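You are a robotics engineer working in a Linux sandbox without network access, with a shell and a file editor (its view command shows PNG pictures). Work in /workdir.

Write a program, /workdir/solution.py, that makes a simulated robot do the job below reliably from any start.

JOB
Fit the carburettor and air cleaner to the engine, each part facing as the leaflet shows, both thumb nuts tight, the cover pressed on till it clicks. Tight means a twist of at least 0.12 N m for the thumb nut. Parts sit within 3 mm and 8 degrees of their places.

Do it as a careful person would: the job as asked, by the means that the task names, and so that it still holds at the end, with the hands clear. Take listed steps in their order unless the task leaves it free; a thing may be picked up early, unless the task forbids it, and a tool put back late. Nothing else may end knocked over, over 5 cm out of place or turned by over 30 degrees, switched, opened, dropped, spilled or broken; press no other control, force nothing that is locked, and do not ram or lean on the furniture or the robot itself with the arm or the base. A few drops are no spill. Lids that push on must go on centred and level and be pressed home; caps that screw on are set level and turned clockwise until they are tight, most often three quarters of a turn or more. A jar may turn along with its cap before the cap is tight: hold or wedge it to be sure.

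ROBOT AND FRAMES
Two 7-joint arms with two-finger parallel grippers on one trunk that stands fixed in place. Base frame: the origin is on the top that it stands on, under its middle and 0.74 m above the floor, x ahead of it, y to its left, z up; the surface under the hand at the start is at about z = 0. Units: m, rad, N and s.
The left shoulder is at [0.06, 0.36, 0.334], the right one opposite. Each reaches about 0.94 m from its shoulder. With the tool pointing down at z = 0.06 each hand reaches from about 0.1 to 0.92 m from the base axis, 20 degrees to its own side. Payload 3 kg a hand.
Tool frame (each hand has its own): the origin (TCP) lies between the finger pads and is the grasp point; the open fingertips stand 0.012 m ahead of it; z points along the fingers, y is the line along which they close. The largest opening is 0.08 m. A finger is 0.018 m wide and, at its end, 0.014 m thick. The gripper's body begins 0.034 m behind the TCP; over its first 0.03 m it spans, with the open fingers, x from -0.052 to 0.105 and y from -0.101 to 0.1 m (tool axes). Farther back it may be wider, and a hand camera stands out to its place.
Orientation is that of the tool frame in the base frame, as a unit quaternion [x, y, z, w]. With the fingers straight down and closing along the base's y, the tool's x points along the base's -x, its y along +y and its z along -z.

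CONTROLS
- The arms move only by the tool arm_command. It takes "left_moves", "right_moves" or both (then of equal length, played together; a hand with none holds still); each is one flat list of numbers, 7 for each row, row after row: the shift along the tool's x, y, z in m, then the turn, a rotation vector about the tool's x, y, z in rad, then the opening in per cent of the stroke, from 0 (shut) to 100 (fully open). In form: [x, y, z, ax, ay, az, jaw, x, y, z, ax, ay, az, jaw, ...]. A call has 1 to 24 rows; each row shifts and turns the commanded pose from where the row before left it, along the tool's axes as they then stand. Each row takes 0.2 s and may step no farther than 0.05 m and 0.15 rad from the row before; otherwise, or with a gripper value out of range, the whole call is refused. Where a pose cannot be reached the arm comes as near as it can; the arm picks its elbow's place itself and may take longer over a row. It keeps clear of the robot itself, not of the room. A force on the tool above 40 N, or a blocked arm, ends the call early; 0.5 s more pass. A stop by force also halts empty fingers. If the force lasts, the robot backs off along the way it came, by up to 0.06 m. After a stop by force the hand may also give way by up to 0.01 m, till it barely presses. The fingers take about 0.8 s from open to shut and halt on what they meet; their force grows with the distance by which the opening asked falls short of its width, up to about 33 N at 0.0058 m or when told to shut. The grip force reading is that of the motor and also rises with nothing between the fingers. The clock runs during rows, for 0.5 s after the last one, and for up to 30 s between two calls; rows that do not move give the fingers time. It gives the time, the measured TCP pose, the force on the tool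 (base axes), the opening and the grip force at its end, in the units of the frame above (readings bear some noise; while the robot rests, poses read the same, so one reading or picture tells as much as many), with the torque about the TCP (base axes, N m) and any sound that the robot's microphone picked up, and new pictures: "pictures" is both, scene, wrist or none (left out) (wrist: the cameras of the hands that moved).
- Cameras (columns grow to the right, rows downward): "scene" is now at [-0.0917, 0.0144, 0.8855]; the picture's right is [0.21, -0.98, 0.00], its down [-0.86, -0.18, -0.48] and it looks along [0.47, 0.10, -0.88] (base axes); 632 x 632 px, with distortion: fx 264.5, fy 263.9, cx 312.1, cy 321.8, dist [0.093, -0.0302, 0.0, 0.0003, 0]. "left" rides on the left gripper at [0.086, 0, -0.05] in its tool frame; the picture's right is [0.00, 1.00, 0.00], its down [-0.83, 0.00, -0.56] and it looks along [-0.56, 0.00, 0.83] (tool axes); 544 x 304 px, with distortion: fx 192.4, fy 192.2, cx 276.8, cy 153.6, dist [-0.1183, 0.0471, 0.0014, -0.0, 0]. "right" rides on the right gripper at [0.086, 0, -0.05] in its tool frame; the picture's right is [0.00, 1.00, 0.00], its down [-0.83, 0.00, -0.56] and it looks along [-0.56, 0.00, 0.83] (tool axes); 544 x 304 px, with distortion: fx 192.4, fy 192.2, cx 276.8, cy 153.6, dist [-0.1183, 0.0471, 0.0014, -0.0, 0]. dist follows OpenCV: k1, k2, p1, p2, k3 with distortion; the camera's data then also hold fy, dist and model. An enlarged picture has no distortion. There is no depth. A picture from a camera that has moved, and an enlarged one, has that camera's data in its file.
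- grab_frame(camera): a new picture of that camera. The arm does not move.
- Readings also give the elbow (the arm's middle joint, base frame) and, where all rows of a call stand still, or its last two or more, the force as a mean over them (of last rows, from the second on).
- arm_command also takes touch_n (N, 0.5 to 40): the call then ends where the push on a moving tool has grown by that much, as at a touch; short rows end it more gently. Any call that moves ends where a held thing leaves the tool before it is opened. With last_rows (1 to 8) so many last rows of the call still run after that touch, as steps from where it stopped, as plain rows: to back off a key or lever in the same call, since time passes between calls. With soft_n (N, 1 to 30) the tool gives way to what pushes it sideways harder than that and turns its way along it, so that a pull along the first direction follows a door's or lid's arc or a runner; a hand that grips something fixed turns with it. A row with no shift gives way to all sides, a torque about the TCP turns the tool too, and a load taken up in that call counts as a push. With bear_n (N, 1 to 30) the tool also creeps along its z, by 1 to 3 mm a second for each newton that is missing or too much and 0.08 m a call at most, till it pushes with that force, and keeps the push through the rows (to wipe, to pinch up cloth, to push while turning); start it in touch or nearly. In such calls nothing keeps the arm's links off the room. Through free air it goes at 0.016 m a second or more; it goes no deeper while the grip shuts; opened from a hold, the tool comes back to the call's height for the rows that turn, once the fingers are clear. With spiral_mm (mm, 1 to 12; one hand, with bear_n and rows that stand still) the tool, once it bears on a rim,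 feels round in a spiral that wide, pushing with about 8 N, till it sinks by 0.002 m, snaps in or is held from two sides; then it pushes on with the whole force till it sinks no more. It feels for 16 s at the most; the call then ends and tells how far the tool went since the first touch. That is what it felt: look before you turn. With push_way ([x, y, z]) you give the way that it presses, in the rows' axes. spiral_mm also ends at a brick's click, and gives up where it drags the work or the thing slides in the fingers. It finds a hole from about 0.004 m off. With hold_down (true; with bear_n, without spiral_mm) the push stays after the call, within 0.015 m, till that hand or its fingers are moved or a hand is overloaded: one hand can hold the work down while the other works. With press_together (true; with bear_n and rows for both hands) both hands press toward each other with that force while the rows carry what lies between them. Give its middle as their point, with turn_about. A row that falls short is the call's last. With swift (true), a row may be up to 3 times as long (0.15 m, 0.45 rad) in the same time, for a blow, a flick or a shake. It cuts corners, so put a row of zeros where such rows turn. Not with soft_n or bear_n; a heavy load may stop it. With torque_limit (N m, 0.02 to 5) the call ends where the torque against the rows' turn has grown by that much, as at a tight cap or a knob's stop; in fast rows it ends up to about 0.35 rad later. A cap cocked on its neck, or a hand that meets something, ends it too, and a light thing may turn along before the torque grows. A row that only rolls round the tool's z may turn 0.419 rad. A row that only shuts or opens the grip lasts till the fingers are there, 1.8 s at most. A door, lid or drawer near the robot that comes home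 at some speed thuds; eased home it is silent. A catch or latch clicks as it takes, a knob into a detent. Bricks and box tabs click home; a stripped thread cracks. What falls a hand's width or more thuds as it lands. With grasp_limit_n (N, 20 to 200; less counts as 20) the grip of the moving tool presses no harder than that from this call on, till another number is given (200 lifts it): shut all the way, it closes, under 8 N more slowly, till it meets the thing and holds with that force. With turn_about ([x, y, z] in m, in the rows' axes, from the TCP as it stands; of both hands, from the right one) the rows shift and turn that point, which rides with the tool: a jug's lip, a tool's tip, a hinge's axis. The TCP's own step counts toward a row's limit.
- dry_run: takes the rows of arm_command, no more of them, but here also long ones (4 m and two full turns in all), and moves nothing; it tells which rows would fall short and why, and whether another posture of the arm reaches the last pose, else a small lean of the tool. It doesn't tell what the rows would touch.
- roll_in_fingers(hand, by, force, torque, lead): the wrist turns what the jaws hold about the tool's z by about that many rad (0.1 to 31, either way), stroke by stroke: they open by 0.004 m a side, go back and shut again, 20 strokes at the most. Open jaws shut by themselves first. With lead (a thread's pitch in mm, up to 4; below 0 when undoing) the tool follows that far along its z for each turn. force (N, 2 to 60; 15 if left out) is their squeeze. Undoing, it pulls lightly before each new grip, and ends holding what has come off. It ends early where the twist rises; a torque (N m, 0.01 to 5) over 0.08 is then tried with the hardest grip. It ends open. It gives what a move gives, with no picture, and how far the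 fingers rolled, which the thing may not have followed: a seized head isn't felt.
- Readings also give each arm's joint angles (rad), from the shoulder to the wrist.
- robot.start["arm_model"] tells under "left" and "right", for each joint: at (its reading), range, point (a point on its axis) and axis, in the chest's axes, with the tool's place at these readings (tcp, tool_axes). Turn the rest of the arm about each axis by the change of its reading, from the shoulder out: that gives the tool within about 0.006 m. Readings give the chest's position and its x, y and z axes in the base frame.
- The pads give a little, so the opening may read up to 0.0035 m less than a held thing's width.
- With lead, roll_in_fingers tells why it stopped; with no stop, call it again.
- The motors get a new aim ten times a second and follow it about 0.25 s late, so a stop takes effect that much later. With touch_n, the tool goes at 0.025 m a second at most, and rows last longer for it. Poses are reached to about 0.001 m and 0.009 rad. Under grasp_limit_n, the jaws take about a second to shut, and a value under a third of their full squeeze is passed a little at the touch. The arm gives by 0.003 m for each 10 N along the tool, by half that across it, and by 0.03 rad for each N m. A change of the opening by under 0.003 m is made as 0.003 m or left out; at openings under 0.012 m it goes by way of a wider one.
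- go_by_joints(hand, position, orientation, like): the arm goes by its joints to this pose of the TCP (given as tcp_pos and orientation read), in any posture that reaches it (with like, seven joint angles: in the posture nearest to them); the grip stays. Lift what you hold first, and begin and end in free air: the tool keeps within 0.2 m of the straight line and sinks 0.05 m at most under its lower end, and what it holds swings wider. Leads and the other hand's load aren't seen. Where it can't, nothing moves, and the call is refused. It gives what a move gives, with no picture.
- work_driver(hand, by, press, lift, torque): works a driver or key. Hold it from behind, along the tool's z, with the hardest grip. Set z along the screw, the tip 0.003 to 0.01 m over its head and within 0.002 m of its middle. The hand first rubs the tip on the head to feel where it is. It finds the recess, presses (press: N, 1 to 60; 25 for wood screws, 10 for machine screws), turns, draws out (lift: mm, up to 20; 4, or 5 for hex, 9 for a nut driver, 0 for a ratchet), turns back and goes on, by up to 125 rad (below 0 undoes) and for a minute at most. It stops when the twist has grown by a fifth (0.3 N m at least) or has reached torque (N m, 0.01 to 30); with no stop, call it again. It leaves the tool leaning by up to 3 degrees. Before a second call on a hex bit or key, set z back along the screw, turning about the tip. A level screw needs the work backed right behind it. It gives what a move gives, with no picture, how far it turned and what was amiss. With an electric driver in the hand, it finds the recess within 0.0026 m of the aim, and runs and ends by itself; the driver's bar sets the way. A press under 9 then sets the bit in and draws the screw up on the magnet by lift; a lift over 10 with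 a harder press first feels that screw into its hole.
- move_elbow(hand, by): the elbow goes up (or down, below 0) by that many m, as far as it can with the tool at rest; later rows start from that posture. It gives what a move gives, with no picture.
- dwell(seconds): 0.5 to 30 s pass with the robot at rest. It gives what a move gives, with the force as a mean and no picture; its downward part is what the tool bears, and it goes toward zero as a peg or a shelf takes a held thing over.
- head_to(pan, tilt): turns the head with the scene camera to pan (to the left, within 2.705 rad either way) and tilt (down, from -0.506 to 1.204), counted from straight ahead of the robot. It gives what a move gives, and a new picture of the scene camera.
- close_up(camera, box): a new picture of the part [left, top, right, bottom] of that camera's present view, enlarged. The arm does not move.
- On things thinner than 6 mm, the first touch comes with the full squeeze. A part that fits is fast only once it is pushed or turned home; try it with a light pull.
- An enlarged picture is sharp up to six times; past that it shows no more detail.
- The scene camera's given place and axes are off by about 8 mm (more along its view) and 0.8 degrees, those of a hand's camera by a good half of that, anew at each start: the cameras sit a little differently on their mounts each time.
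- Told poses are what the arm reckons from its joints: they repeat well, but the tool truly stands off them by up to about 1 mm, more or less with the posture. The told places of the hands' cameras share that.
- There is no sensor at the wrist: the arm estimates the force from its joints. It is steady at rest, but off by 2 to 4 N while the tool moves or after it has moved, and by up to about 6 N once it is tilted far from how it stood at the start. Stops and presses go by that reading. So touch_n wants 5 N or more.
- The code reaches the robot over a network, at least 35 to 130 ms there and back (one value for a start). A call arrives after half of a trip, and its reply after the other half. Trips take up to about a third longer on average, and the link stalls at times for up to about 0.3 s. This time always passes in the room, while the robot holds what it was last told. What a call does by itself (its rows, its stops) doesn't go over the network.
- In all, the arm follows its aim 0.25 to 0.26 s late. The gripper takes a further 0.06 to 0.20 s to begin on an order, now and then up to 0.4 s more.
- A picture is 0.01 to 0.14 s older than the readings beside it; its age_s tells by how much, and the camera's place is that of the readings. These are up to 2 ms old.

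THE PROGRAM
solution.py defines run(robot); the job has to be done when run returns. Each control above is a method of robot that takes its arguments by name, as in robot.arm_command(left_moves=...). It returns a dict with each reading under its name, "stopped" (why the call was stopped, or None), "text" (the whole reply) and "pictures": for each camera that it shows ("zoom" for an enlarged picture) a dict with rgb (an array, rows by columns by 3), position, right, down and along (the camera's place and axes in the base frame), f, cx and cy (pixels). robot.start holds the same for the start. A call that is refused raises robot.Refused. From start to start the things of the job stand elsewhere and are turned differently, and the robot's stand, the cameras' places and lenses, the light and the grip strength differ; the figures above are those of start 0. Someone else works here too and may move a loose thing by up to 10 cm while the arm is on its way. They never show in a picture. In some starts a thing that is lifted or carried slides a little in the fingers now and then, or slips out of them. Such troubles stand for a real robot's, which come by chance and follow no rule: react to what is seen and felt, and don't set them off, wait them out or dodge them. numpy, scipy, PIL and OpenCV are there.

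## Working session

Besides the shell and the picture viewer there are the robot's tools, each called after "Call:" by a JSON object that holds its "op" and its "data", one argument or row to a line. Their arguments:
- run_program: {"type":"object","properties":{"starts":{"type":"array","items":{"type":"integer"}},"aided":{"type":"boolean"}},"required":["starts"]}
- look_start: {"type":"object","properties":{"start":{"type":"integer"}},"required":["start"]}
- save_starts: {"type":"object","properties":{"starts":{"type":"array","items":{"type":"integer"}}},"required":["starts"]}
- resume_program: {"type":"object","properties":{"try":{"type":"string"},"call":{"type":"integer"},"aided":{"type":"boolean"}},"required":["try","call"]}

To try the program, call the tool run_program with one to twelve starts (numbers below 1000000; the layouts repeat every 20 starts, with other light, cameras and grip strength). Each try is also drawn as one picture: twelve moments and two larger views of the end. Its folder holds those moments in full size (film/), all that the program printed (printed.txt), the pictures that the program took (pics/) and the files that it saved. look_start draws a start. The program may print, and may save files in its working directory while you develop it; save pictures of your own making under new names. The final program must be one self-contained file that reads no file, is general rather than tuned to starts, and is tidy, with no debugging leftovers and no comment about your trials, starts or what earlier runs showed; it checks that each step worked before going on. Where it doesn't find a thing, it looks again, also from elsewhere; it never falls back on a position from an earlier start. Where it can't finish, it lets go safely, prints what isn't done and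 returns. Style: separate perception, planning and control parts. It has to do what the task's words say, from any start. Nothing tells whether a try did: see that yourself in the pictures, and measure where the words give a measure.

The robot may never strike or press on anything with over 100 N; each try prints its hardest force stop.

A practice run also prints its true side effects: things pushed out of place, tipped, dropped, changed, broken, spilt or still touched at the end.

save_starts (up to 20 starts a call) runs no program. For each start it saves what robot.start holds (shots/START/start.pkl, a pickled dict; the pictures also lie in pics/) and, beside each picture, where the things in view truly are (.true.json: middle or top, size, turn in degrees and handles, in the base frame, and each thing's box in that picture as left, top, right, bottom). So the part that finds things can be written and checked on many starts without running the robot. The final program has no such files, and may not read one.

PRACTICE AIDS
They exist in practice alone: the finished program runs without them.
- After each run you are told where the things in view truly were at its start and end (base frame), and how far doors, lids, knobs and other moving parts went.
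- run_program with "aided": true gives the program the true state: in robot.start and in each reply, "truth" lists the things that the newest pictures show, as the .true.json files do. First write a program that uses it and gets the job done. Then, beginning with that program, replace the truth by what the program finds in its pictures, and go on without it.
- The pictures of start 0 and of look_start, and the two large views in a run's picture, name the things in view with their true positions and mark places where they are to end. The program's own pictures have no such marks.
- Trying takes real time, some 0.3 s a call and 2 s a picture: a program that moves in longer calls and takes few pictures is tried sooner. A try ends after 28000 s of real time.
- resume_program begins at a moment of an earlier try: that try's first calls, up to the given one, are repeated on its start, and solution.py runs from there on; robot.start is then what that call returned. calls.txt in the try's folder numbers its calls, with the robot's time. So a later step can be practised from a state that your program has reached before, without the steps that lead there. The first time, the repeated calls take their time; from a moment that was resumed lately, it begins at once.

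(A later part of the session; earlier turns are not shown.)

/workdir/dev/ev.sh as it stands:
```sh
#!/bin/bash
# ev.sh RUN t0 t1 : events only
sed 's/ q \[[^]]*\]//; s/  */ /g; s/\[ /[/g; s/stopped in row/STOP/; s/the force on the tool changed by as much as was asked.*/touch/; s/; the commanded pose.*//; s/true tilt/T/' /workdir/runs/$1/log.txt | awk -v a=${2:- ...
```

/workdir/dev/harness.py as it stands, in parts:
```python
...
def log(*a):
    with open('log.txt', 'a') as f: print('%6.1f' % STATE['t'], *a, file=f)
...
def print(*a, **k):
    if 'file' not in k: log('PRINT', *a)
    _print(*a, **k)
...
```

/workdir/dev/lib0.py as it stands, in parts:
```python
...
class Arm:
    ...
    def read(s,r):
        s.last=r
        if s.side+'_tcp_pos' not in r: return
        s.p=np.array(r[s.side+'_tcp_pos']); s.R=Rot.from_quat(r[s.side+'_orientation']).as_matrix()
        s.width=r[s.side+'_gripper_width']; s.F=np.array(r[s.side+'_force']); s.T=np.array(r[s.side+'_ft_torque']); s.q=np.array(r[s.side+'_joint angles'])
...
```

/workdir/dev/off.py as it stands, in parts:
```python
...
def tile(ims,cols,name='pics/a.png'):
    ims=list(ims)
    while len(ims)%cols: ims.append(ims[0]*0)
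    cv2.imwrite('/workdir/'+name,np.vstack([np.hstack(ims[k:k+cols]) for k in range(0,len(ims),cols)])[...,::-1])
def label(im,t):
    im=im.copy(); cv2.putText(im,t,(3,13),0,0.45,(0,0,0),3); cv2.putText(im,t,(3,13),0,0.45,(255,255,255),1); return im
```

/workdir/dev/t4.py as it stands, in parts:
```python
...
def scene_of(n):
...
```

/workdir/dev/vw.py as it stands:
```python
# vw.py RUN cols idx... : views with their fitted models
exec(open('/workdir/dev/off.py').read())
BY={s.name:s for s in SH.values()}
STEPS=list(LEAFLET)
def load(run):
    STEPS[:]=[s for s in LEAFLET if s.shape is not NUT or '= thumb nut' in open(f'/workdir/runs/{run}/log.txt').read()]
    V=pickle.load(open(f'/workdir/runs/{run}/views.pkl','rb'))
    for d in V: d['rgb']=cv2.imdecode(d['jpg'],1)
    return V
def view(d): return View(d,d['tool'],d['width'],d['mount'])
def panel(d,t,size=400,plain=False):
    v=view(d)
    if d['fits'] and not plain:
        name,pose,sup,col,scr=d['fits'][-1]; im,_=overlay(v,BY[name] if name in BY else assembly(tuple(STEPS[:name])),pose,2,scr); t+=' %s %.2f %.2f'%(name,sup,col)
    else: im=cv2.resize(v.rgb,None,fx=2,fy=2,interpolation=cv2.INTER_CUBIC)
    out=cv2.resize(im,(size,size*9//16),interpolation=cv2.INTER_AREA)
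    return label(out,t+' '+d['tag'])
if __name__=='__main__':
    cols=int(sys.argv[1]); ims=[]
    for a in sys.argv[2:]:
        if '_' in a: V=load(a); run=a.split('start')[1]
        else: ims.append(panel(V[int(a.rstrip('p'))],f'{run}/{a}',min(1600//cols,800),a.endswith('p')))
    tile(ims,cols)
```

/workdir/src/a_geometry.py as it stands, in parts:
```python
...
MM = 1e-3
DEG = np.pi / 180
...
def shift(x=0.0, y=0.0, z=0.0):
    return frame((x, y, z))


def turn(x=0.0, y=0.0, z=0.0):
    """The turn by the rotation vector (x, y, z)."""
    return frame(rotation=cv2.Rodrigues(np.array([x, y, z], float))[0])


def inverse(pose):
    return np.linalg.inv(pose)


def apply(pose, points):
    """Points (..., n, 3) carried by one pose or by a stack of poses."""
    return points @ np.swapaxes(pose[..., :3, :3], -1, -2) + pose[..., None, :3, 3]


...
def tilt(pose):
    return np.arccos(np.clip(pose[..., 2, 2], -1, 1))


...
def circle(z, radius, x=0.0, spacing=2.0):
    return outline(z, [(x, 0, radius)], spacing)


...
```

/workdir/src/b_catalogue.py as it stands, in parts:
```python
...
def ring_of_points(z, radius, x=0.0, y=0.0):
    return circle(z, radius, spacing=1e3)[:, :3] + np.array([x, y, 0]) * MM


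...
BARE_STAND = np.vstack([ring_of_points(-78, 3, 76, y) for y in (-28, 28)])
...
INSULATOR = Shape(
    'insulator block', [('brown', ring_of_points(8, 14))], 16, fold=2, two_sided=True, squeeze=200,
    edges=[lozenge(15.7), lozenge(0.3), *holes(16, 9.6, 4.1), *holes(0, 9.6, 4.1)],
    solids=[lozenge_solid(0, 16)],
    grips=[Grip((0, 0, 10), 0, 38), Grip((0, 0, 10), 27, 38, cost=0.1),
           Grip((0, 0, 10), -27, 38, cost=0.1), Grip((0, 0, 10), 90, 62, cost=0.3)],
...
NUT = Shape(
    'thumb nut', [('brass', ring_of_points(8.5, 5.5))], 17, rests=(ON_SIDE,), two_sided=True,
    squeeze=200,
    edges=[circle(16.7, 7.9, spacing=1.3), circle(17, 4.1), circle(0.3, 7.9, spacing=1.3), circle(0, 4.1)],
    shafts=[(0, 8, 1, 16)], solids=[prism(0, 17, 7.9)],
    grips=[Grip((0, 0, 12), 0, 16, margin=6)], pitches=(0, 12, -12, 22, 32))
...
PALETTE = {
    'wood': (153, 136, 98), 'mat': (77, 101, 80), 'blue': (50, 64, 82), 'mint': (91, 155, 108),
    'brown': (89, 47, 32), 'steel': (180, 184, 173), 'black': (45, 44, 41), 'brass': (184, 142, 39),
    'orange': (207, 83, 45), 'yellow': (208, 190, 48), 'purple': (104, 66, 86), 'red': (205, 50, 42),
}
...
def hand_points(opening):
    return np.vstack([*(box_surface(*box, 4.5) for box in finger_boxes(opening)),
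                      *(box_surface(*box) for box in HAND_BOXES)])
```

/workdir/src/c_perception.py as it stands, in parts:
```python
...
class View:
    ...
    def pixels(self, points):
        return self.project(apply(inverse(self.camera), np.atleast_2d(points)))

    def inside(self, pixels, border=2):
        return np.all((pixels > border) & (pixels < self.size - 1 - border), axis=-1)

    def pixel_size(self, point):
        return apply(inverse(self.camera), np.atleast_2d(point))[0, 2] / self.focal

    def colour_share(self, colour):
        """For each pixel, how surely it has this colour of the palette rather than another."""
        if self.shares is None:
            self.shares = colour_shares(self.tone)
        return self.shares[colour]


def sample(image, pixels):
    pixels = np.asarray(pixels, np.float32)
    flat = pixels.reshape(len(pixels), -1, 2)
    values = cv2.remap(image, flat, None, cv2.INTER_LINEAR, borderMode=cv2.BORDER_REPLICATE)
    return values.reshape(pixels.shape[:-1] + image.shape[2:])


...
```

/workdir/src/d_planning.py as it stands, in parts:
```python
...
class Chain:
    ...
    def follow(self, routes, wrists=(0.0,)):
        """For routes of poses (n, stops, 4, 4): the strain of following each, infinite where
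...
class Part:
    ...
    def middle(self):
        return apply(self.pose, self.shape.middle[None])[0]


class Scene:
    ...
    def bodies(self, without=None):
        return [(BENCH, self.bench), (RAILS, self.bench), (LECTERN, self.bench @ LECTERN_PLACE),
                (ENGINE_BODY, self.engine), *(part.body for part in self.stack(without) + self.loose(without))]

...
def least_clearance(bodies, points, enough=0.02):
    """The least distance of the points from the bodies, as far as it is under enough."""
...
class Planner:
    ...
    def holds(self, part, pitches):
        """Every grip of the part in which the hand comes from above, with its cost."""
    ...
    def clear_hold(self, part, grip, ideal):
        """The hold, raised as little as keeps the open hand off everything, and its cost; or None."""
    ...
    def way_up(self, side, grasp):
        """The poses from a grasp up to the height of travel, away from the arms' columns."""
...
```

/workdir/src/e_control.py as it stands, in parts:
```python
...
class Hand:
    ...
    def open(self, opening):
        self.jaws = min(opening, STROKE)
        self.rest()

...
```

```bash
cd /workdir && cat > dev/t15.py <<'E'
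# knurl classifier on stored nut views
exec(open('/workdir/dev/vw.py').read().split("if __name__")[0])
import os
def knurling(view, pose):
    eye = (inverse(pose) @ view.camera)[:3, 3] - NUT.middle
    angles = np.arctan2(eye[1], eye[0]) + np.linspace(-50, 50, 51) * DEG
    out=[]
    for zs in ((1.5,2.5,3.5),(13.5,14.5,12.5)):
        pts=np.array([np.c_[8*np.cos(angles),8*np.sin(angles),np.full(51,z)] for z in zs])*MM
        prof=sample(view.tone,view.pixels(apply(pose,pts.reshape(-1,3)))).reshape(3,51,3).mean((0,2))
        out.append(np.abs(prof[4:]+prof[:-4]-2*prof[2:-2]).mean())
    side=np.hypot(eye[0],eye[1])/np.linalg.norm(eye)
    return out,side
rows=[]
for run in sorted(os.listdir('runs')):
    if not run.startswith('018'): continue
    V=load(run)
    for i,d in enumerate(V):
        f=[f for f in d['fits'] if f[0]=='thumb nut']
        if not f or d['tag']=='tighten': continue
        name,pose,sup,col,_=max(f,key=lambda f:f[2]) if d['tag']=='sight_seated' else f[-1]
        c=apply(pose,NUT.middle[None])[0]
        ts=[t for t in d['truth'] or [] if t['name']=='thumb nut']
        t=min(ts,key=lambda t:np.linalg.norm(c-t['centre'])) if ts else None
        true=t and np.linalg.norm(c-t['centre'])<.012
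        v=view(d); (lo,hi),side=knurling(v,pose)
        up=None if not true or 30<t['tilt']<150 else (t['tilt']<90)==(tilt(pose)<1.57)
        rows.append((run,i,d['tag'],true,up,sup,col,lo,hi,side,v.pixel_size(c)*1000,tilt(pose)/DEG))
pickle.dump(rows,open('dev/knurl.pkl','wb'))
for tag in ('seek','pick','inspect','sight_load','sight_seated'):
    R=[r for r in rows if r[2]==tag and r[3] and r[4] is not None]
    print(tag,len(R),'log ratio (should be +):',np.sort([np.log(r[8]/r[7])*(1 if r[4] else -1) for r in R]).round(1))
print('true seek', sorted((round(r[5],2),round(r[6],2)) for r in rows if r[3] and r[2]=='seek'))
print('false', sorted((round(r[5],2),round(r[6],2),r[0][-2:],r[1],r[2],round(r[11])) for r in rows if not r[3] and r[5]>.58))
print('lying',[(r[0][-2:],r[1],round(np.log(r[8]/r[7]),1)) for r in rows if r[3] and r[4] is None])
E
python3 dev/t15.py
```

```text
seek 27 log ratio (should be +): [0.1 0.1 0.1 0.2 0.3 0.3 0.3 0.4 0.6 0.6 0.6 0.8 0.8 0.9 0.9 0.9 1.  1.  1.  1.  1.1 1.1 1.2 1.3 1.4 1.4 1.7]
pick 47 log ratio (should be +): [0.4 0.6 0.6 0.8 0.9 0.9 1.  1.  1.1 1.2 1.2 1.2 1.2 1.3 1.3 1.4 1.4 1.4 1.4 1.4 1.4 1.5 1.5 1.5 1.6 1.6 1.6 1.6 1.7 1.7 1.7 1.7 1.8 1.8 1.9 2.  2.  2.1 2.1 2.1 2.1 2.1
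 2.2 2.4 2.5 2.7 2.7]
inspect 0 log ratio (should be +): []
sight_load 45 log ratio (should be +): [1.7 1.8 2.  2.  2.1 2.1 2.1 2.1 2.1 2.1 2.1 2.1 2.1 2.2 2.2 2.2 2.2 2.3 2.4 2.4 2.5 2.5 2.5 2.5 2.5 2.5 2.5 2.5 2.6 2.6 2.6 2.7 2.7 2.7 2.7 2.7 2.8 2.8 2.9 3.  3.  3.1
 3.2 3.2 3.4]
sight_seated 38 log ratio (should be +): [-0.8 -0.4  1.1  1.4  1.5  1.6  1.6  1.7  1.7  1.7  1.8  1.9  1.9  1.9  1.9  1.9  2.   2.1  2.1  2.1  2.2  2.2  2.2  2.2  2.3  2.3  2.3  2.3  2.3  2.3  2.4  2.4  2.4
  2.5  2.6  2.6  2.8  2.9]
true seek [(np.float64(0.86), 0.9), (np.float64(0.88), 0.72), (np.float64(0.88), 0.93), (np.float64(0.89), 0.89), (np.float64(0.9), 0.76), (np.float64(0.91), 0.77), (np.float64(0.91), 0.86), (np.float64(0.91), 0.89), (np.float64(0.91), 0.91), (np.float64(0.92), 0.52), (np.float64(0.92), 0.65), (np.float64(0.92), 0.86), (np.float64(0.95), 0.59), (np.float64(0.95), 0.94), (np.float64(0.96), 0.36), (np.float64(0.97), 0.49), (np.float64(0.97), 0.82), (np.float64(0.97), 0.92), (np.float64(0.98), 0.55), (np.float64(0.98), 0.74), (np.float64(0.98), 0.76), (np.float64(0.99), 0.39), (np.float64(0.99), 0.48), (np.float64(0.99), 0.48), (np.float64(0.99), 0.56), (np.float64(0.99), 0.56), (np.float64(0.99), 0.61), (np.float64(0.99), 0.65)]
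false [(np.float64(0.58), 0.0, '68', 22, 'seek', 87), (np.float64(0.58), 0.01, '78', 165, 'pick', 95), (np.float64(0.58), 0.48, '68', 21, 'seek', 89), (np.float64(0.58), 0.62, '61', 106, 'seek', 79), (np.float64(0.59), 0.0, '61', 102, 'pick', 90), (np.float64(0.59), 0.14, '78', 169, 'seek', 91), (np.float64(0.59), 0.33, '71', 22, 'seek', 101), (np.float64(0.59), 0.62, '78', 156, 'seek', 82), (np.float64(0.6), 0.0, '64', 20, 'seek', 84), (np.float64(0.6), 0.0, '64', 133, 'seek', 102), (np.float64(0.6), 0.23, '61', 40, 'seek', 82), (np.float64(0.6), 0.36, '64', 21, 'seek', 102), (np.float64(0.6), 0.79, '78', 152, 'seek', 82), (np.float64(0.62), 0.0, '64', 180, 'seek', 101), (np.float64(0.62), 0.0, '68', 23, 'seek', 86), (np.float64(0.62), 0.0, '78', 157, 'seek', 95), (np.float64(0.62), 0.24, '64', 23, 'seek', 82), (np.float64(0.62), 0.95, '61', 46, 'seek', 89), (np.float64(0.63), 0.0, '64', 132, 'seek', 86), (np.float64(0.63), 0.0, '64', 182, 'seek', 83), (np.float64(0.63), 0.0, '69', 22, 'seek', 82), (np.float64(0.63), 0.37, '64', 18, 'seek', 102), (np.float64(0.63), 0.44, '78', 140, 'seek', 94), (np.float64(0.63), 0.47, '78', 176, 'seek', 94), (np.float64(0.64), 0.0, '61', 112, 'pick', 91), (np.float64(0.64), 0.29, '64', 19, 'seek', 80), (np.float64(0.64), 0.42, '78', 163, 'seek', 94), (np.float64(0.64), 0.92, '61', 111, 'seek', 80), (np.float64(0.65), 0.01, '78', 142, 'pick', 93), (np.float64(0.65), 0.01, '78', 178, 'pick', 93), (np.float64(0.66), 0.0, '64', 178, 'pick', 85), (np.float64(0.66), 0.0, '78', 175, 'seek', 81), (np.float64(0.66), 0.61, '78', 164, 'pick', 76), (np.float64(0.66), 0.62, '78', 141, 'pick', 76), (np.float64(0.67), 0.61, '78', 177, 'pick', 76), (np.float64(0.68), 0.0, '61', 107, 'seek', 94), (np.float64(0.69), 0.0, '78', 146, 'seek', 84), (np.float64(0.7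), 0.0, '64', 131, 'seek', 101), (np.float64(0.7), 0.99, '64', 38, 'seek', 74), (np.float64(0.71), 0.0, '64', 129, 'pick', 76), (np.float64(0.71), 0.04, '61', 39, 'seek', 82), (np.float64(0.72), 0.5, '64', 170, 'seek', 80), (np.float64(0.74), 0.0, '68', 20, 'seek', 94)]
lying [('60', 18, np.float32(-0.4)), ('60', 70, np.float32(-1.8)), ('60', 71, np.float32(-1.0)), ('60', 72, np.float32(-1.5)), ('60', 73, np.float32(-1.2)), ('60', 74, np.float32(-1.7))]
```

```bash
cd /workdir && G="tighten|PRINT" dev/ev.sh 018_start69 621 880 | cut -c1-150 | head -42; python3 dev/vw.py 4 018_start69 161 162 163 166 170 178 191 192
```

```text
 693.9 v162 tighten match thumb nut sup 0.99 col 0.28 [375.9 71.1 171.8] tilt 0.0 yaw -89.8 ERR [0.9 -0.9 0.8] T 0 yaw -141.0
 704.0 v163 tighten refine thumb nut sup 0.37 col 0.24 [376. 71.1 171.2] tilt 0.0 yaw -89.8 ERR [1. -0.9 1.2] T 0 yaw -18.0
 710.1 v164 tighten refine thumb nut sup 0.37 col 0.21 [376. 71.1 170.5] tilt 0.0 yaw -89.8 ERR [1. -0.9 0.5] T 0 yaw 114.0
 716.0 v165 tighten refine thumb nut sup 0.38 col 0.44 [376. 71.1 170.3] tilt 0.0 yaw -89.8 ERR [1. -0.9 1.3] T 0 yaw -123.0
 721.8 v166 tighten refine thumb nut sup 0.44 col 0.21 [376. 71. 170.4] tilt 0.0 yaw -89.8 ERR [1. -1. 1.4] T 0 yaw 1.0
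 728.1 v167 tighten refine thumb nut sup 0.48 col 0.33 [376. 71.1 169.7] tilt 0.0 yaw -89.8 ERR [1. -0.9 1.7] T 0 yaw 123.0
 734.0 v168 tighten refine thumb nut sup 0.46 col 0.28 [376. 71.1 169.3] tilt 0.0 yaw -89.8 ERR [1. -0.9 2.3] T 0 yaw -113.0
 739.9 v169 tighten refine thumb nut sup 0.45 col 0.38 [376. 71.1 169.1] tilt 0.0 yaw -89.8 ERR [1. -0.9 2.1] T 0 yaw 16.0
 745.9 v170 tighten refine thumb nut sup 0.44 col 0.27 [375.9 71.1 169.1] tilt 0.0 yaw -89.8 ERR [0.9 -0.9 3.1] T 0 yaw 139.0
 752.2 v171 tighten refine thumb nut sup 0.44 col 0.27 [375.9 71.2 169.6] tilt 0.0 yaw -89.8 ERR [0.9 -0.8 4.6] T 0 yaw -99.0
 758.3 v172 tighten refine thumb nut sup 0.44 col 0.29 [375.9 71.2 169.4] tilt 0.0 yaw -89.8 ERR [0.9 -0.8 4.4] T 0 yaw -152.0
 764.2 v173 tighten refine thumb nut sup 0.43 col 0.31 [375.9 71.2 169.5] tilt 0.0 yaw -89.8 ERR [0.9 -0.8 4.5] T 0 yaw -152.0
 770.0 v174 tighten refine thumb nut sup 0.45 col 0.35 [375.9 71.2 169.7] tilt 0.0 yaw -89.8 ERR [0.9 -0.8 4.7] T 0 yaw -153.0
 776.0 v175 tighten refine thumb nut sup 0.41 col 0.30 [375.9 71.2 169.4] tilt 0.0 yaw -89.8 ERR [0.9 -0.8 4.4] T 0 yaw -153.0
 781.9 v176 tighten refine thumb nut sup 0.44 col 0.24 [375.9 71.2 169.4] tilt 0.0 yaw -89.8 ERR [0.9 -0.8 4.4] T 0 yaw -153.0
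 787.9 v177 tighten refine thumb nut sup 0.44 col 0.38 [375.9 71.2 169.5] tilt 0.0 yaw -89.8 ERR [0.9 0.2 4.5] T 0 yaw -153.0
 794.0 v178 tighten refine thumb nut sup 0.45 col 0.26 [375.9 71.2 169.3] tilt 0.0 yaw -89.8 ERR [-0.1 0.2 4.3] T 0 yaw -154.0
 799.9 v179 tighten refine thumb nut sup 0.43 col 0.24 [375.9 71.2 169.4] tilt 0.0 yaw -89.8 ERR [-0.1 0.2 4.4] T 0 yaw -154.0
 805.8 v180 tighten refine thumb nut sup 0.36 col 0.26 [375.9 71.2 169.4] tilt 0.0 yaw -89.8 ERR [-0.1 0.2 4.4] T 0 yaw -154.0
 805.8 PRINT thumb nut: it does not run down
 854.1 v192 tighten match thumb nut sup 0.99 col 0.25 [375.2 71.9 166.1] tilt 0.0 yaw -89.9 ERR [-0.8 0.9 1.1] T 0 yaw -154.0
 863.9 v193 tighten refine thumb nut sup 0.93 col 0.18 [375.3 71.8 165.6] tilt 0.0 yaw -89.9 ERR [-0.7 0.8 0.6] T 0 yaw -154.0
 870.0 v194 tighten refine thumb nut sup 1.00 col 0.18 [375.3 71.7 165.5] tilt 0.0 yaw -89.9 ERR [-0.7 0.7 0.5] T 0 yaw -155.0
 875.9 v195 tighten refine thumb nut sup 1.00 col 0.18 [375.3 71.7 165.5] tilt 0.0 yaw -89.9 ERR [-0.7 0.7 0.5] T 0 yaw -155.0
```

View /workdir/pics/a.png

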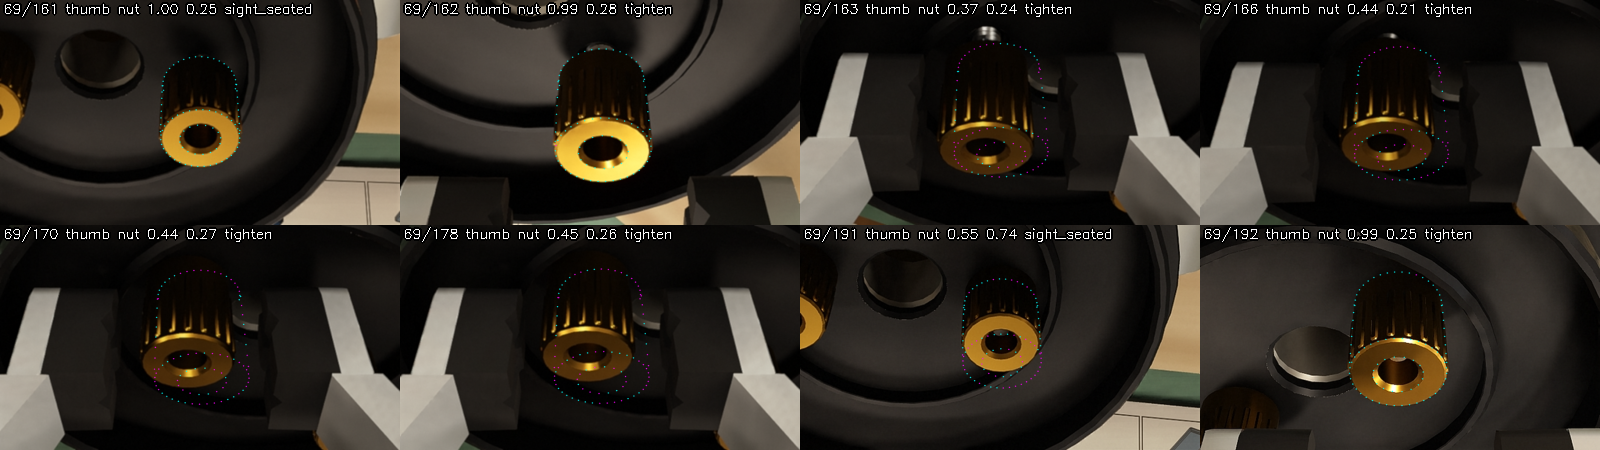

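```bash
cd /workdir && cat > dev/t16.py <<'E'
exec(open('/workdir/dev/vw.py').read().split("if __name__")[0])
ims=[]
for run in ('018_start69','018_start61','018_start64','018_start70'):
    V=load(run); d=[d for d in V if d['tag']=='overview'][1]; v=view(d)
    ims+=[label(v.rgb,run)]+[label((np.dstack([v.colour_share(c)]*3)*255).astype(np.uint8),c) for c in ('yellow','brass')]
tile(ims,3)
E
python3 dev/t16.py
cat > dev/t17.py <<'E'
exec(open('/workdir/dev/t4.py').read().split("if __name__")[0])
n=2; sc=scene_of(n); pl=Planner(pickle.load(open(f'shots/{n}/start.pkl','rb')),sc)
V=pickle.load(open('runs/018_start62/views.pkl','rb')); part=sc.parts[1]; part.pose=V[41]['fits'][-1][1]; print(part.pose)
ch=pl.chains['left']; print(ch.points, ch.axes, ch.rest, ch.low, ch.high)
for grip,ideal,cost in pl.holds(part,INSULATOR.pitches):
    g=part.pose@ideal; found=pl.clear_hold(part,grip,ideal)
    pts=apply(g,hand_points(grip.opening)); r=np.hypot(pts[:,0]-.06,pts[:,1]-.36).min()
    if r>.06:
        st=[c.follow(np.array([pl.way_up(s,g)]),w)[0][0] for s,c in pl.chains.items() for w in((0.,),(2.5,-2.5))]
        print(grip.angle,'rel %3.0f lean %2.0f'%(180-tilt(ideal)/DEG,180-tilt(g)/DEG),'z',g[:3,2],'x',g[:3,0],'r %.3f'%r,'clear',bool(found),'room %.1f'%(1000*least_clearance(sc.bodies(part),pts)),np.array(st))
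E
python3 dev/t17.py
```

```text
[[-0.42 -0.82 -0.4   0.22]
 [ 0.89 -0.46 -0.    0.39]
 [-0.18 -0.35  0.92  0.01]
 [ 0.    0.    0.    1.  ]]
[[ 0.06  0.36  0.33]
 [ 0.06  0.36  0.33]
 [-0.09  0.38  0.61]
 [-0.02  0.37  0.65]
 [ 0.36  0.28  0.59]
 [ 0.36  0.28  0.59]
 [ 0.44  0.27  0.48]] [[ 0.    0.   -1.  ]
 [ 0.15  0.99  0.  ]
 [ 0.48 -0.07 -0.87]
 [ 0.22  0.98  0.04]
 [-0.91  0.19  0.36]
 [ 0.2   0.98  0.  ]
 [ 0.   -0.    1.  ]] [ 0.15 -0.51  0.08  2.45  0.04  1.2   0.21] [-2.86 -1.73 -2.86  0.1  -2.86 -0.58 -3.65] [2.86 1.73 2.86 3.04 2.86 3.12 2.08]
-27 rel  42 lean 47 z [ 0.3  -0.67 -0.68] x [-0.26 -0.74  0.62] r 0.061 clear False room -1.0 [inf inf inf inf]
90 rel  12 lean 14 z [ 0.22 -0.09 -0.97] x [0.88 0.45 0.15] r 0.067 clear False room 0.1 [inf inf inf inf]
0 rel  32 lean 29 z [ 0.11  0.47 -0.87] x [-0.57  0.75  0.33] r 0.062 clear False room -1.0 [ inf  inf 0.75  inf]
0 rel  42 lean 37 z [ 0.01  0.59 -0.8 ] x [-0.58  0.66  0.48] r 0.068 clear False room -1.0 [ inf  inf 0.33 0.39]
0 rel  52 lean 45 z [-0.09  0.7  -0.71] x [-0.57  0.55  0.61] r 0.075 clear False room -1.0 [ inf  inf 0.62 0.63]
27 rel  22 lean 14 z [ 0.09  0.22 -0.97] x [-0.84  0.54  0.05] r 0.074 clear False room 1.2 [ inf  inf 0.33 0.37]
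27 rel  32 lean 18 z [-0.06  0.31 -0.95] x [-0.84  0.49  0.21] r 0.075 clear False room -0.2 [ inf  inf 0.25 0.24]
27 rel  42 lean 26 z [-0.21  0.39 -0.9 ] x [-0.82  0.43  0.38] r 0.082 clear True room -1.0 [ inf  inf 0.21 0.23]
27 rel  52 lean 35 z [-0.34  0.46 -0.82] x [-0.77  0.36  0.53] r 0.088 clear False room -1.0 [1.29 1.29 0.22 0.23]
90 rel  42 lean 23 z [-0.25 -0.31 -0.92] x [-0.87 -0.34  0.35] r 0.072 clear False room -1.0 [inf inf inf inf]
90 rel  52 lean 33 z [-0.4  -0.36 -0.84] x [-0.81 -0.28  0.51] r 0.088 clear False room -1.0 [1.17 1.17  inf  inf]
```

View /workdir/pics/a.png

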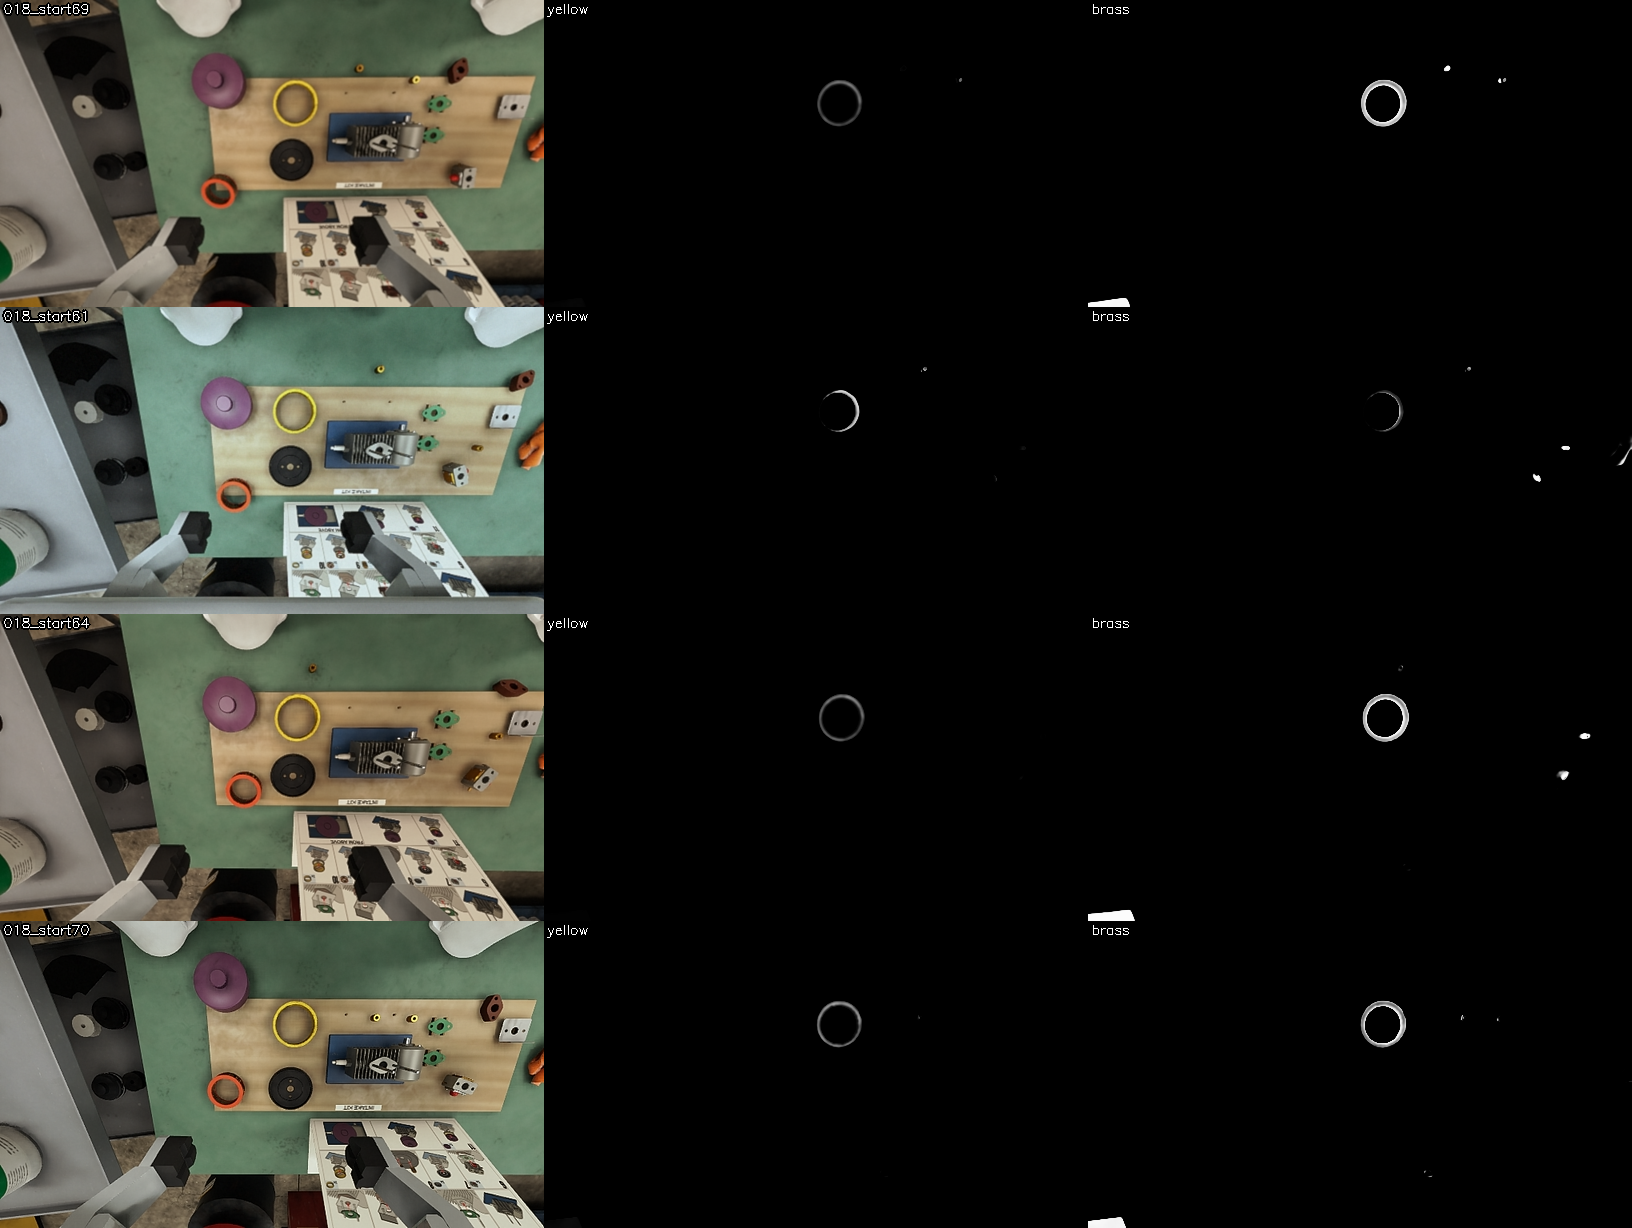

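```bash
cd /workdir
cat > dev/t18.py <<'E'
exec(open('/workdir/dev/vw.py').read().split("if __name__")[0])
import os,collections
L=pickle.load(open('dev/layouts.pkl','rb'))
BOARD=np.array([(x,y,-88) for x in np.arange(-390,391,20) for y in np.arange(-130,131,20)])*MM
D=collections.defaultdict(list); casts=[]
for run in sorted(os.listdir('runs')):
    if run[:3] not in('017','018'): continue
    V=load(run); n=int(run.split('start')[1])%20
    y0=round(([t for t in L[n] if t['name']=='filter base'][0]['centre'][1]+.195)*20)/20
    bench=shift(.375,y0,.098)@turn(z=-np.pi/2); cast={}
    for d in V:
        if d['tag']=='overview':
            v=view(d); px=v.pixels(apply(bench,BOARD)); px=px[v.inside(px)]
            c=np.median(sample(v.tone,px),0)
            if d['side'] not in cast or d['t']<60: cast[d['side']]=c
            casts.append((run,d['side'],round(d['t']),c))
    for d in V:
        if not d['fits'] or d['side'] not in cast: continue
        name,pose,sup,col,_=d['fits'][-1]
        if name not in BY or sup<.8: continue
        v=view(d)
        for k,(colour,pts) in enumerate(BY[name].colours):
            if name=='thumb nut': pts=np.vstack([pts,ring_of_points(17,6)])
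            px=v.pixels(apply(pose,pts)); px=px[v.inside(px)]
            if len(px)>4: D[name,colour].append((d['tag'],sample(v.tone,px),cast[d['side']]))
pickle.dump((dict(D),casts),open('dev/colours.pkl','wb'))
last=None
for run,side,t,c in casts:
    if run[:3]=='018' and run[-2:] in('69','61','64') and t<140: print(run,side,t,(np.exp(c)-25).round(),(c-c.mean()).round(3))
C=np.array([c for *_,c in casts]); print('board',np.exp(np.median(C,0))-25)
ax=np.array([[12,-12,0],[4.5,4.5,-9],[.9,.9,.9]]).T
print('board spread',(C@ax).std(0))
for k,rows in D.items():
    raw=np.array([np.median(s,0) for _,s,_ in rows]); cor=np.array([np.median(s,0)-(c-np.median(C,0)) for _,s,c in rows]); ch=np.array([np.median(s,0)-(c-np.median(C,0)-np.mean(c-np.median(C,0))) for _,s,c in rows])
    print('%-34s'%(k,),len(rows),'raw sd',(raw@ax).std(0),'cor sd',(cor@ax).std(0),'mean',(np.exp(np.median(ch,0))-25).round(),'feat',np.median(ch@ax,0))
print({k:(np.log(np.array(p)+25.)@ax).round(1).tolist() for k,p in PALETTE.items()})
E
python3 dev/t18.py
```

```text
018_start61 right 3 [155. 147. 121.] [ 0.08  0.04 -0.12]
018_start61 right 22 [163. 154. 125.] [ 0.09  0.04 -0.13]
018_start61 left 47 [197. 182. 142.] [ 0.12  0.05 -0.17]
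018_start61 left 51 [198. 181. 144.] [ 0.12  0.04 -0.16]
018_start61 right 58 [178. 170. 141.] [ 0.08  0.04 -0.12]
018_start61 left 63 [196. 181. 141.] [ 0.12  0.05 -0.17]
018_start64 right 4 [145. 117.  84.] [ 0.21  0.03 -0.24]
018_start64 right 23 [147. 119.  82.] [ 0.22  0.04 -0.26]
018_start64 left 48 [176. 149. 109.] [ 0.18  0.04 -0.22]
018_start64 left 52 [151. 127.  93.] [ 0.18  0.03 -0.21]
018_start64 right 59 [149. 121.  87.] [ 0.2   0.03 -0.24]
018_start64 left 65 [169. 144. 103.] [ 0.18  0.05 -0.23]
018_start64 right 69 [128. 102.  74.] [ 0.21  0.02 -0.23]
018_start64 right 71 [138. 113.  79.] [ 0.21  0.04 -0.25]
018_start64 left 77 [153. 129.  96.] [ 0.18  0.03 -0.21]
018_start64 right 112 [154. 125.  86.] [ 0.22  0.04 -0.26]
018_start64 left 118 [165. 140. 103.] [ 0.18  0.04 -0.22]
018_start64 left 120 [151. 127.  94.] [ 0.18  0.03 -0.21]
018_start64 right 127 [143. 116.  83.] [ 0.2   0.03 -0.23]
018_start64 left 132 [156. 133.  95.] [ 0.18  0.04 -0.23]
018_start64 right 136 [124.  98.  70.] [ 0.21  0.02 -0.23]
018_start64 right 139 [136. 111.  77.] [ 0.21  0.04 -0.25]
018_start69 right 4 [152. 125.  87.] [ 0.21  0.04 -0.25]
018_start69 right 22 [149. 122.  84.] [ 0.21  0.05 -0.25]
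018_start69 left 47 [164. 134.  93.] [ 0.22  0.04 -0.26]
018_start69 left 50 [161. 133.  92.] [ 0.21  0.04 -0.25]
018_start69 right 58 [157. 129.  90.] [ 0.21  0.04 -0.25]
018_start69 left 63 [170. 141.  97.] [ 0.21  0.05 -0.26]
018_start69 right 67 [136. 110.  78.] [ 0.21  0.03 -0.24]
018_start69 right 70 [144. 117.  81.] [ 0.22  0.04 -0.26]
018_start69 left 76 [170. 141.  99.] [ 0.21  0.05 -0.25]
018_start69 right 110 [158. 129.  90.] [ 0.22  0.04 -0.26]
018_start69 left 116 [170. 138.  96.] [ 0.22  0.04 -0.26]
018_start69 left 118 [183. 151. 105.] [ 0.21  0.04 -0.26]
018_start69 right 125 [153. 125.  87.] [ 0.21  0.04 -0.25]
018_start69 left 130 [169. 139.  96.] [ 0.21  0.05 -0.26]
018_start69 right 134 [134. 107.  75.] [ 0.22  0.03 -0.25]
018_start69 right 136 [149. 120.  83.] [ 0.22  0.04 -0.26]
board [156.52 132.86  95.46]
board spread [0.49 0.47 0.33]
('filter cover', 'purple')         86 raw sd [0.52 0.35 0.6 ] cor sd [0.4  0.21 0.49] mean [98. 60. 77.] feat [ 4.27  0.04 12.49]
('filter base', 'black')           57 raw sd [0.33 0.31 0.37] cor sd [0.15 0.22 0.31] mean [40. 36. 33.] feat [ 0.55  0.77 11.1 ]
('pre-filter sleeve', 'yellow')    69 raw sd [0.56 0.61 0.53] cor sd [0.43 0.53 0.46] mean [203. 174.  42.] feat [ 1.53 10.32 13.44]
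('filter element', 'orange')       90 raw sd [0.9  0.54 0.57] cor sd [0.77 0.48 0.47] mean [191.  72.  39.] feat [ 9.93  7.51 12.72]
('baffle plate', 'steel')          138 raw sd [0.45 0.41 1.02] cor sd [0.3  0.36 0.99] mean [136. 131. 123.] feat [ 0.4   0.72 13.61]
('carburettor', 'steel')           148 raw sd [0.44 0.44 0.81] cor sd [0.23 0.25 0.75] mean [160. 154. 139.] feat [ 0.39  0.95 13.96]
('carburettor', 'red')             148 raw sd [5.15 2.33 0.78] cor sd [5.15 2.36 0.75] mean [183.  52.  41.] feat [11.85  5.96 12.44]
('carburettor', 'brass')           148 raw sd [1.63 4.06 1.01] cor sd [1.56 4.04 0.91] mean [162. 124.  38.] feat [ 3.1   8.45 13.02]
('insulator block', 'brown')       167 raw sd [0.81 0.65 0.73] cor sd [0.8  0.74 0.61] mean [83. 44. 29.] feat [ 5.59  4.15 11.65]
('gasket', 'mint')                 288 raw sd [0.44 0.34 0.73] cor sd [0.3  0.2  0.65] mean [ 66. 108.  71.] feat [-4.56  1.17 12.57]
('thumb nut', 'brass')             313 raw sd [1.01 1.75 1.24] cor sd [0.9  1.66 1.24] mean [91. 59. 14.] feat [ 3.65  7.83 11.55]
{'wood': [1.2, 2.9, 13.6], 'mat': [-2.5, 0.7, 12.7], 'blue': [-2.1, -2.4, 12.1], 'mint': [-5.3, 0.7, 13.4], 'brown': [5.5, 4.2, 11.8], 'steel': [-0.2, 0.4, 14.4], 'black': [0.2, 0.5, 11.4], 'brass': [2.7, 9.6, 13.2], 'orange': [9.2, 7.3, 12.9], 'yellow': [1.0, 10.1, 13.6], 'purple': [4.2, -0.2, 12.7], 'red': [13.4, 6.1, 12.6]}
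```

```bash
cd /workdir && rm -rf src_v3 && cp -r src src_v3 && cat > dev/t19.py <<'E'
exec(open('/workdir/dev/vw.py').read().split("if __name__")[0])
ims=[]
for run,idx,y0 in (('018_start60',93,.143),('018_start60',79,.143),('018_start69',41,.05),('018_start69',8,.05)):
    V=load(run); v=view(V[idx]); im=cv2.resize(v.rgb,None,fx=1.5,fy=1.5)
    yy=.15 if '60' in run else .05
    for s in(-1,1):
        for z in(.01,.018):
            p=(v.pixels(np.array([.262,yy+s*.06,z]))[0]+.5)*1.5; cv2.circle(im,tuple(int(a) for a in p),2,(0,255,255),1)
    ims.append(im)
tile(ims,2)
# mat and blue colours, balanced
D,casts=pickle.load(open('dev/colours.pkl','rb')); C=np.median([c for *_,c in casts],0); out=[]
for run in('018_start61','018_start64','018_start69','018_start70','018_start66','018_start68'):
    V=load(run); d=[d for d in V if d['tag']=='overview'][1]; v=view(d); c=[c for r,s,t,c in casts if r==run][1]-C; c-=c.mean()
    y0=[t for t in d['truth'] if t['name']=='short engine'][0]['centre'][1]-.005
    mat=np.array([(x,y0+y,0) for x in(.15,.18,.2) for y in np.arange(-.25,.1,.03)]); blue=apply(shift(.375,y0,.098)@turn(z=-np.pi/2),BARE_STAND)
    out.append([np.exp(np.median(sample(v.tone,v.pixels(p)),0)-c)-25 for p in(mat,blue)])
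print(np.round(out).reshape(-1,6))
E
python3 dev/t19.py
```

```text
Traceback (most recent call last):
  File "/workdir/dev/t19.py", line 15, in <module>
    y0=[t for t in d['truth'] if t['name']=='short engine'][0]['centre'][1]-.005
       ~~~~~~~~~~~~~~~~~~~~~~~~~~~~~~~~~~~~~~~~~~~~~~~~~~~~^^^
IndexError: list index out of range
```

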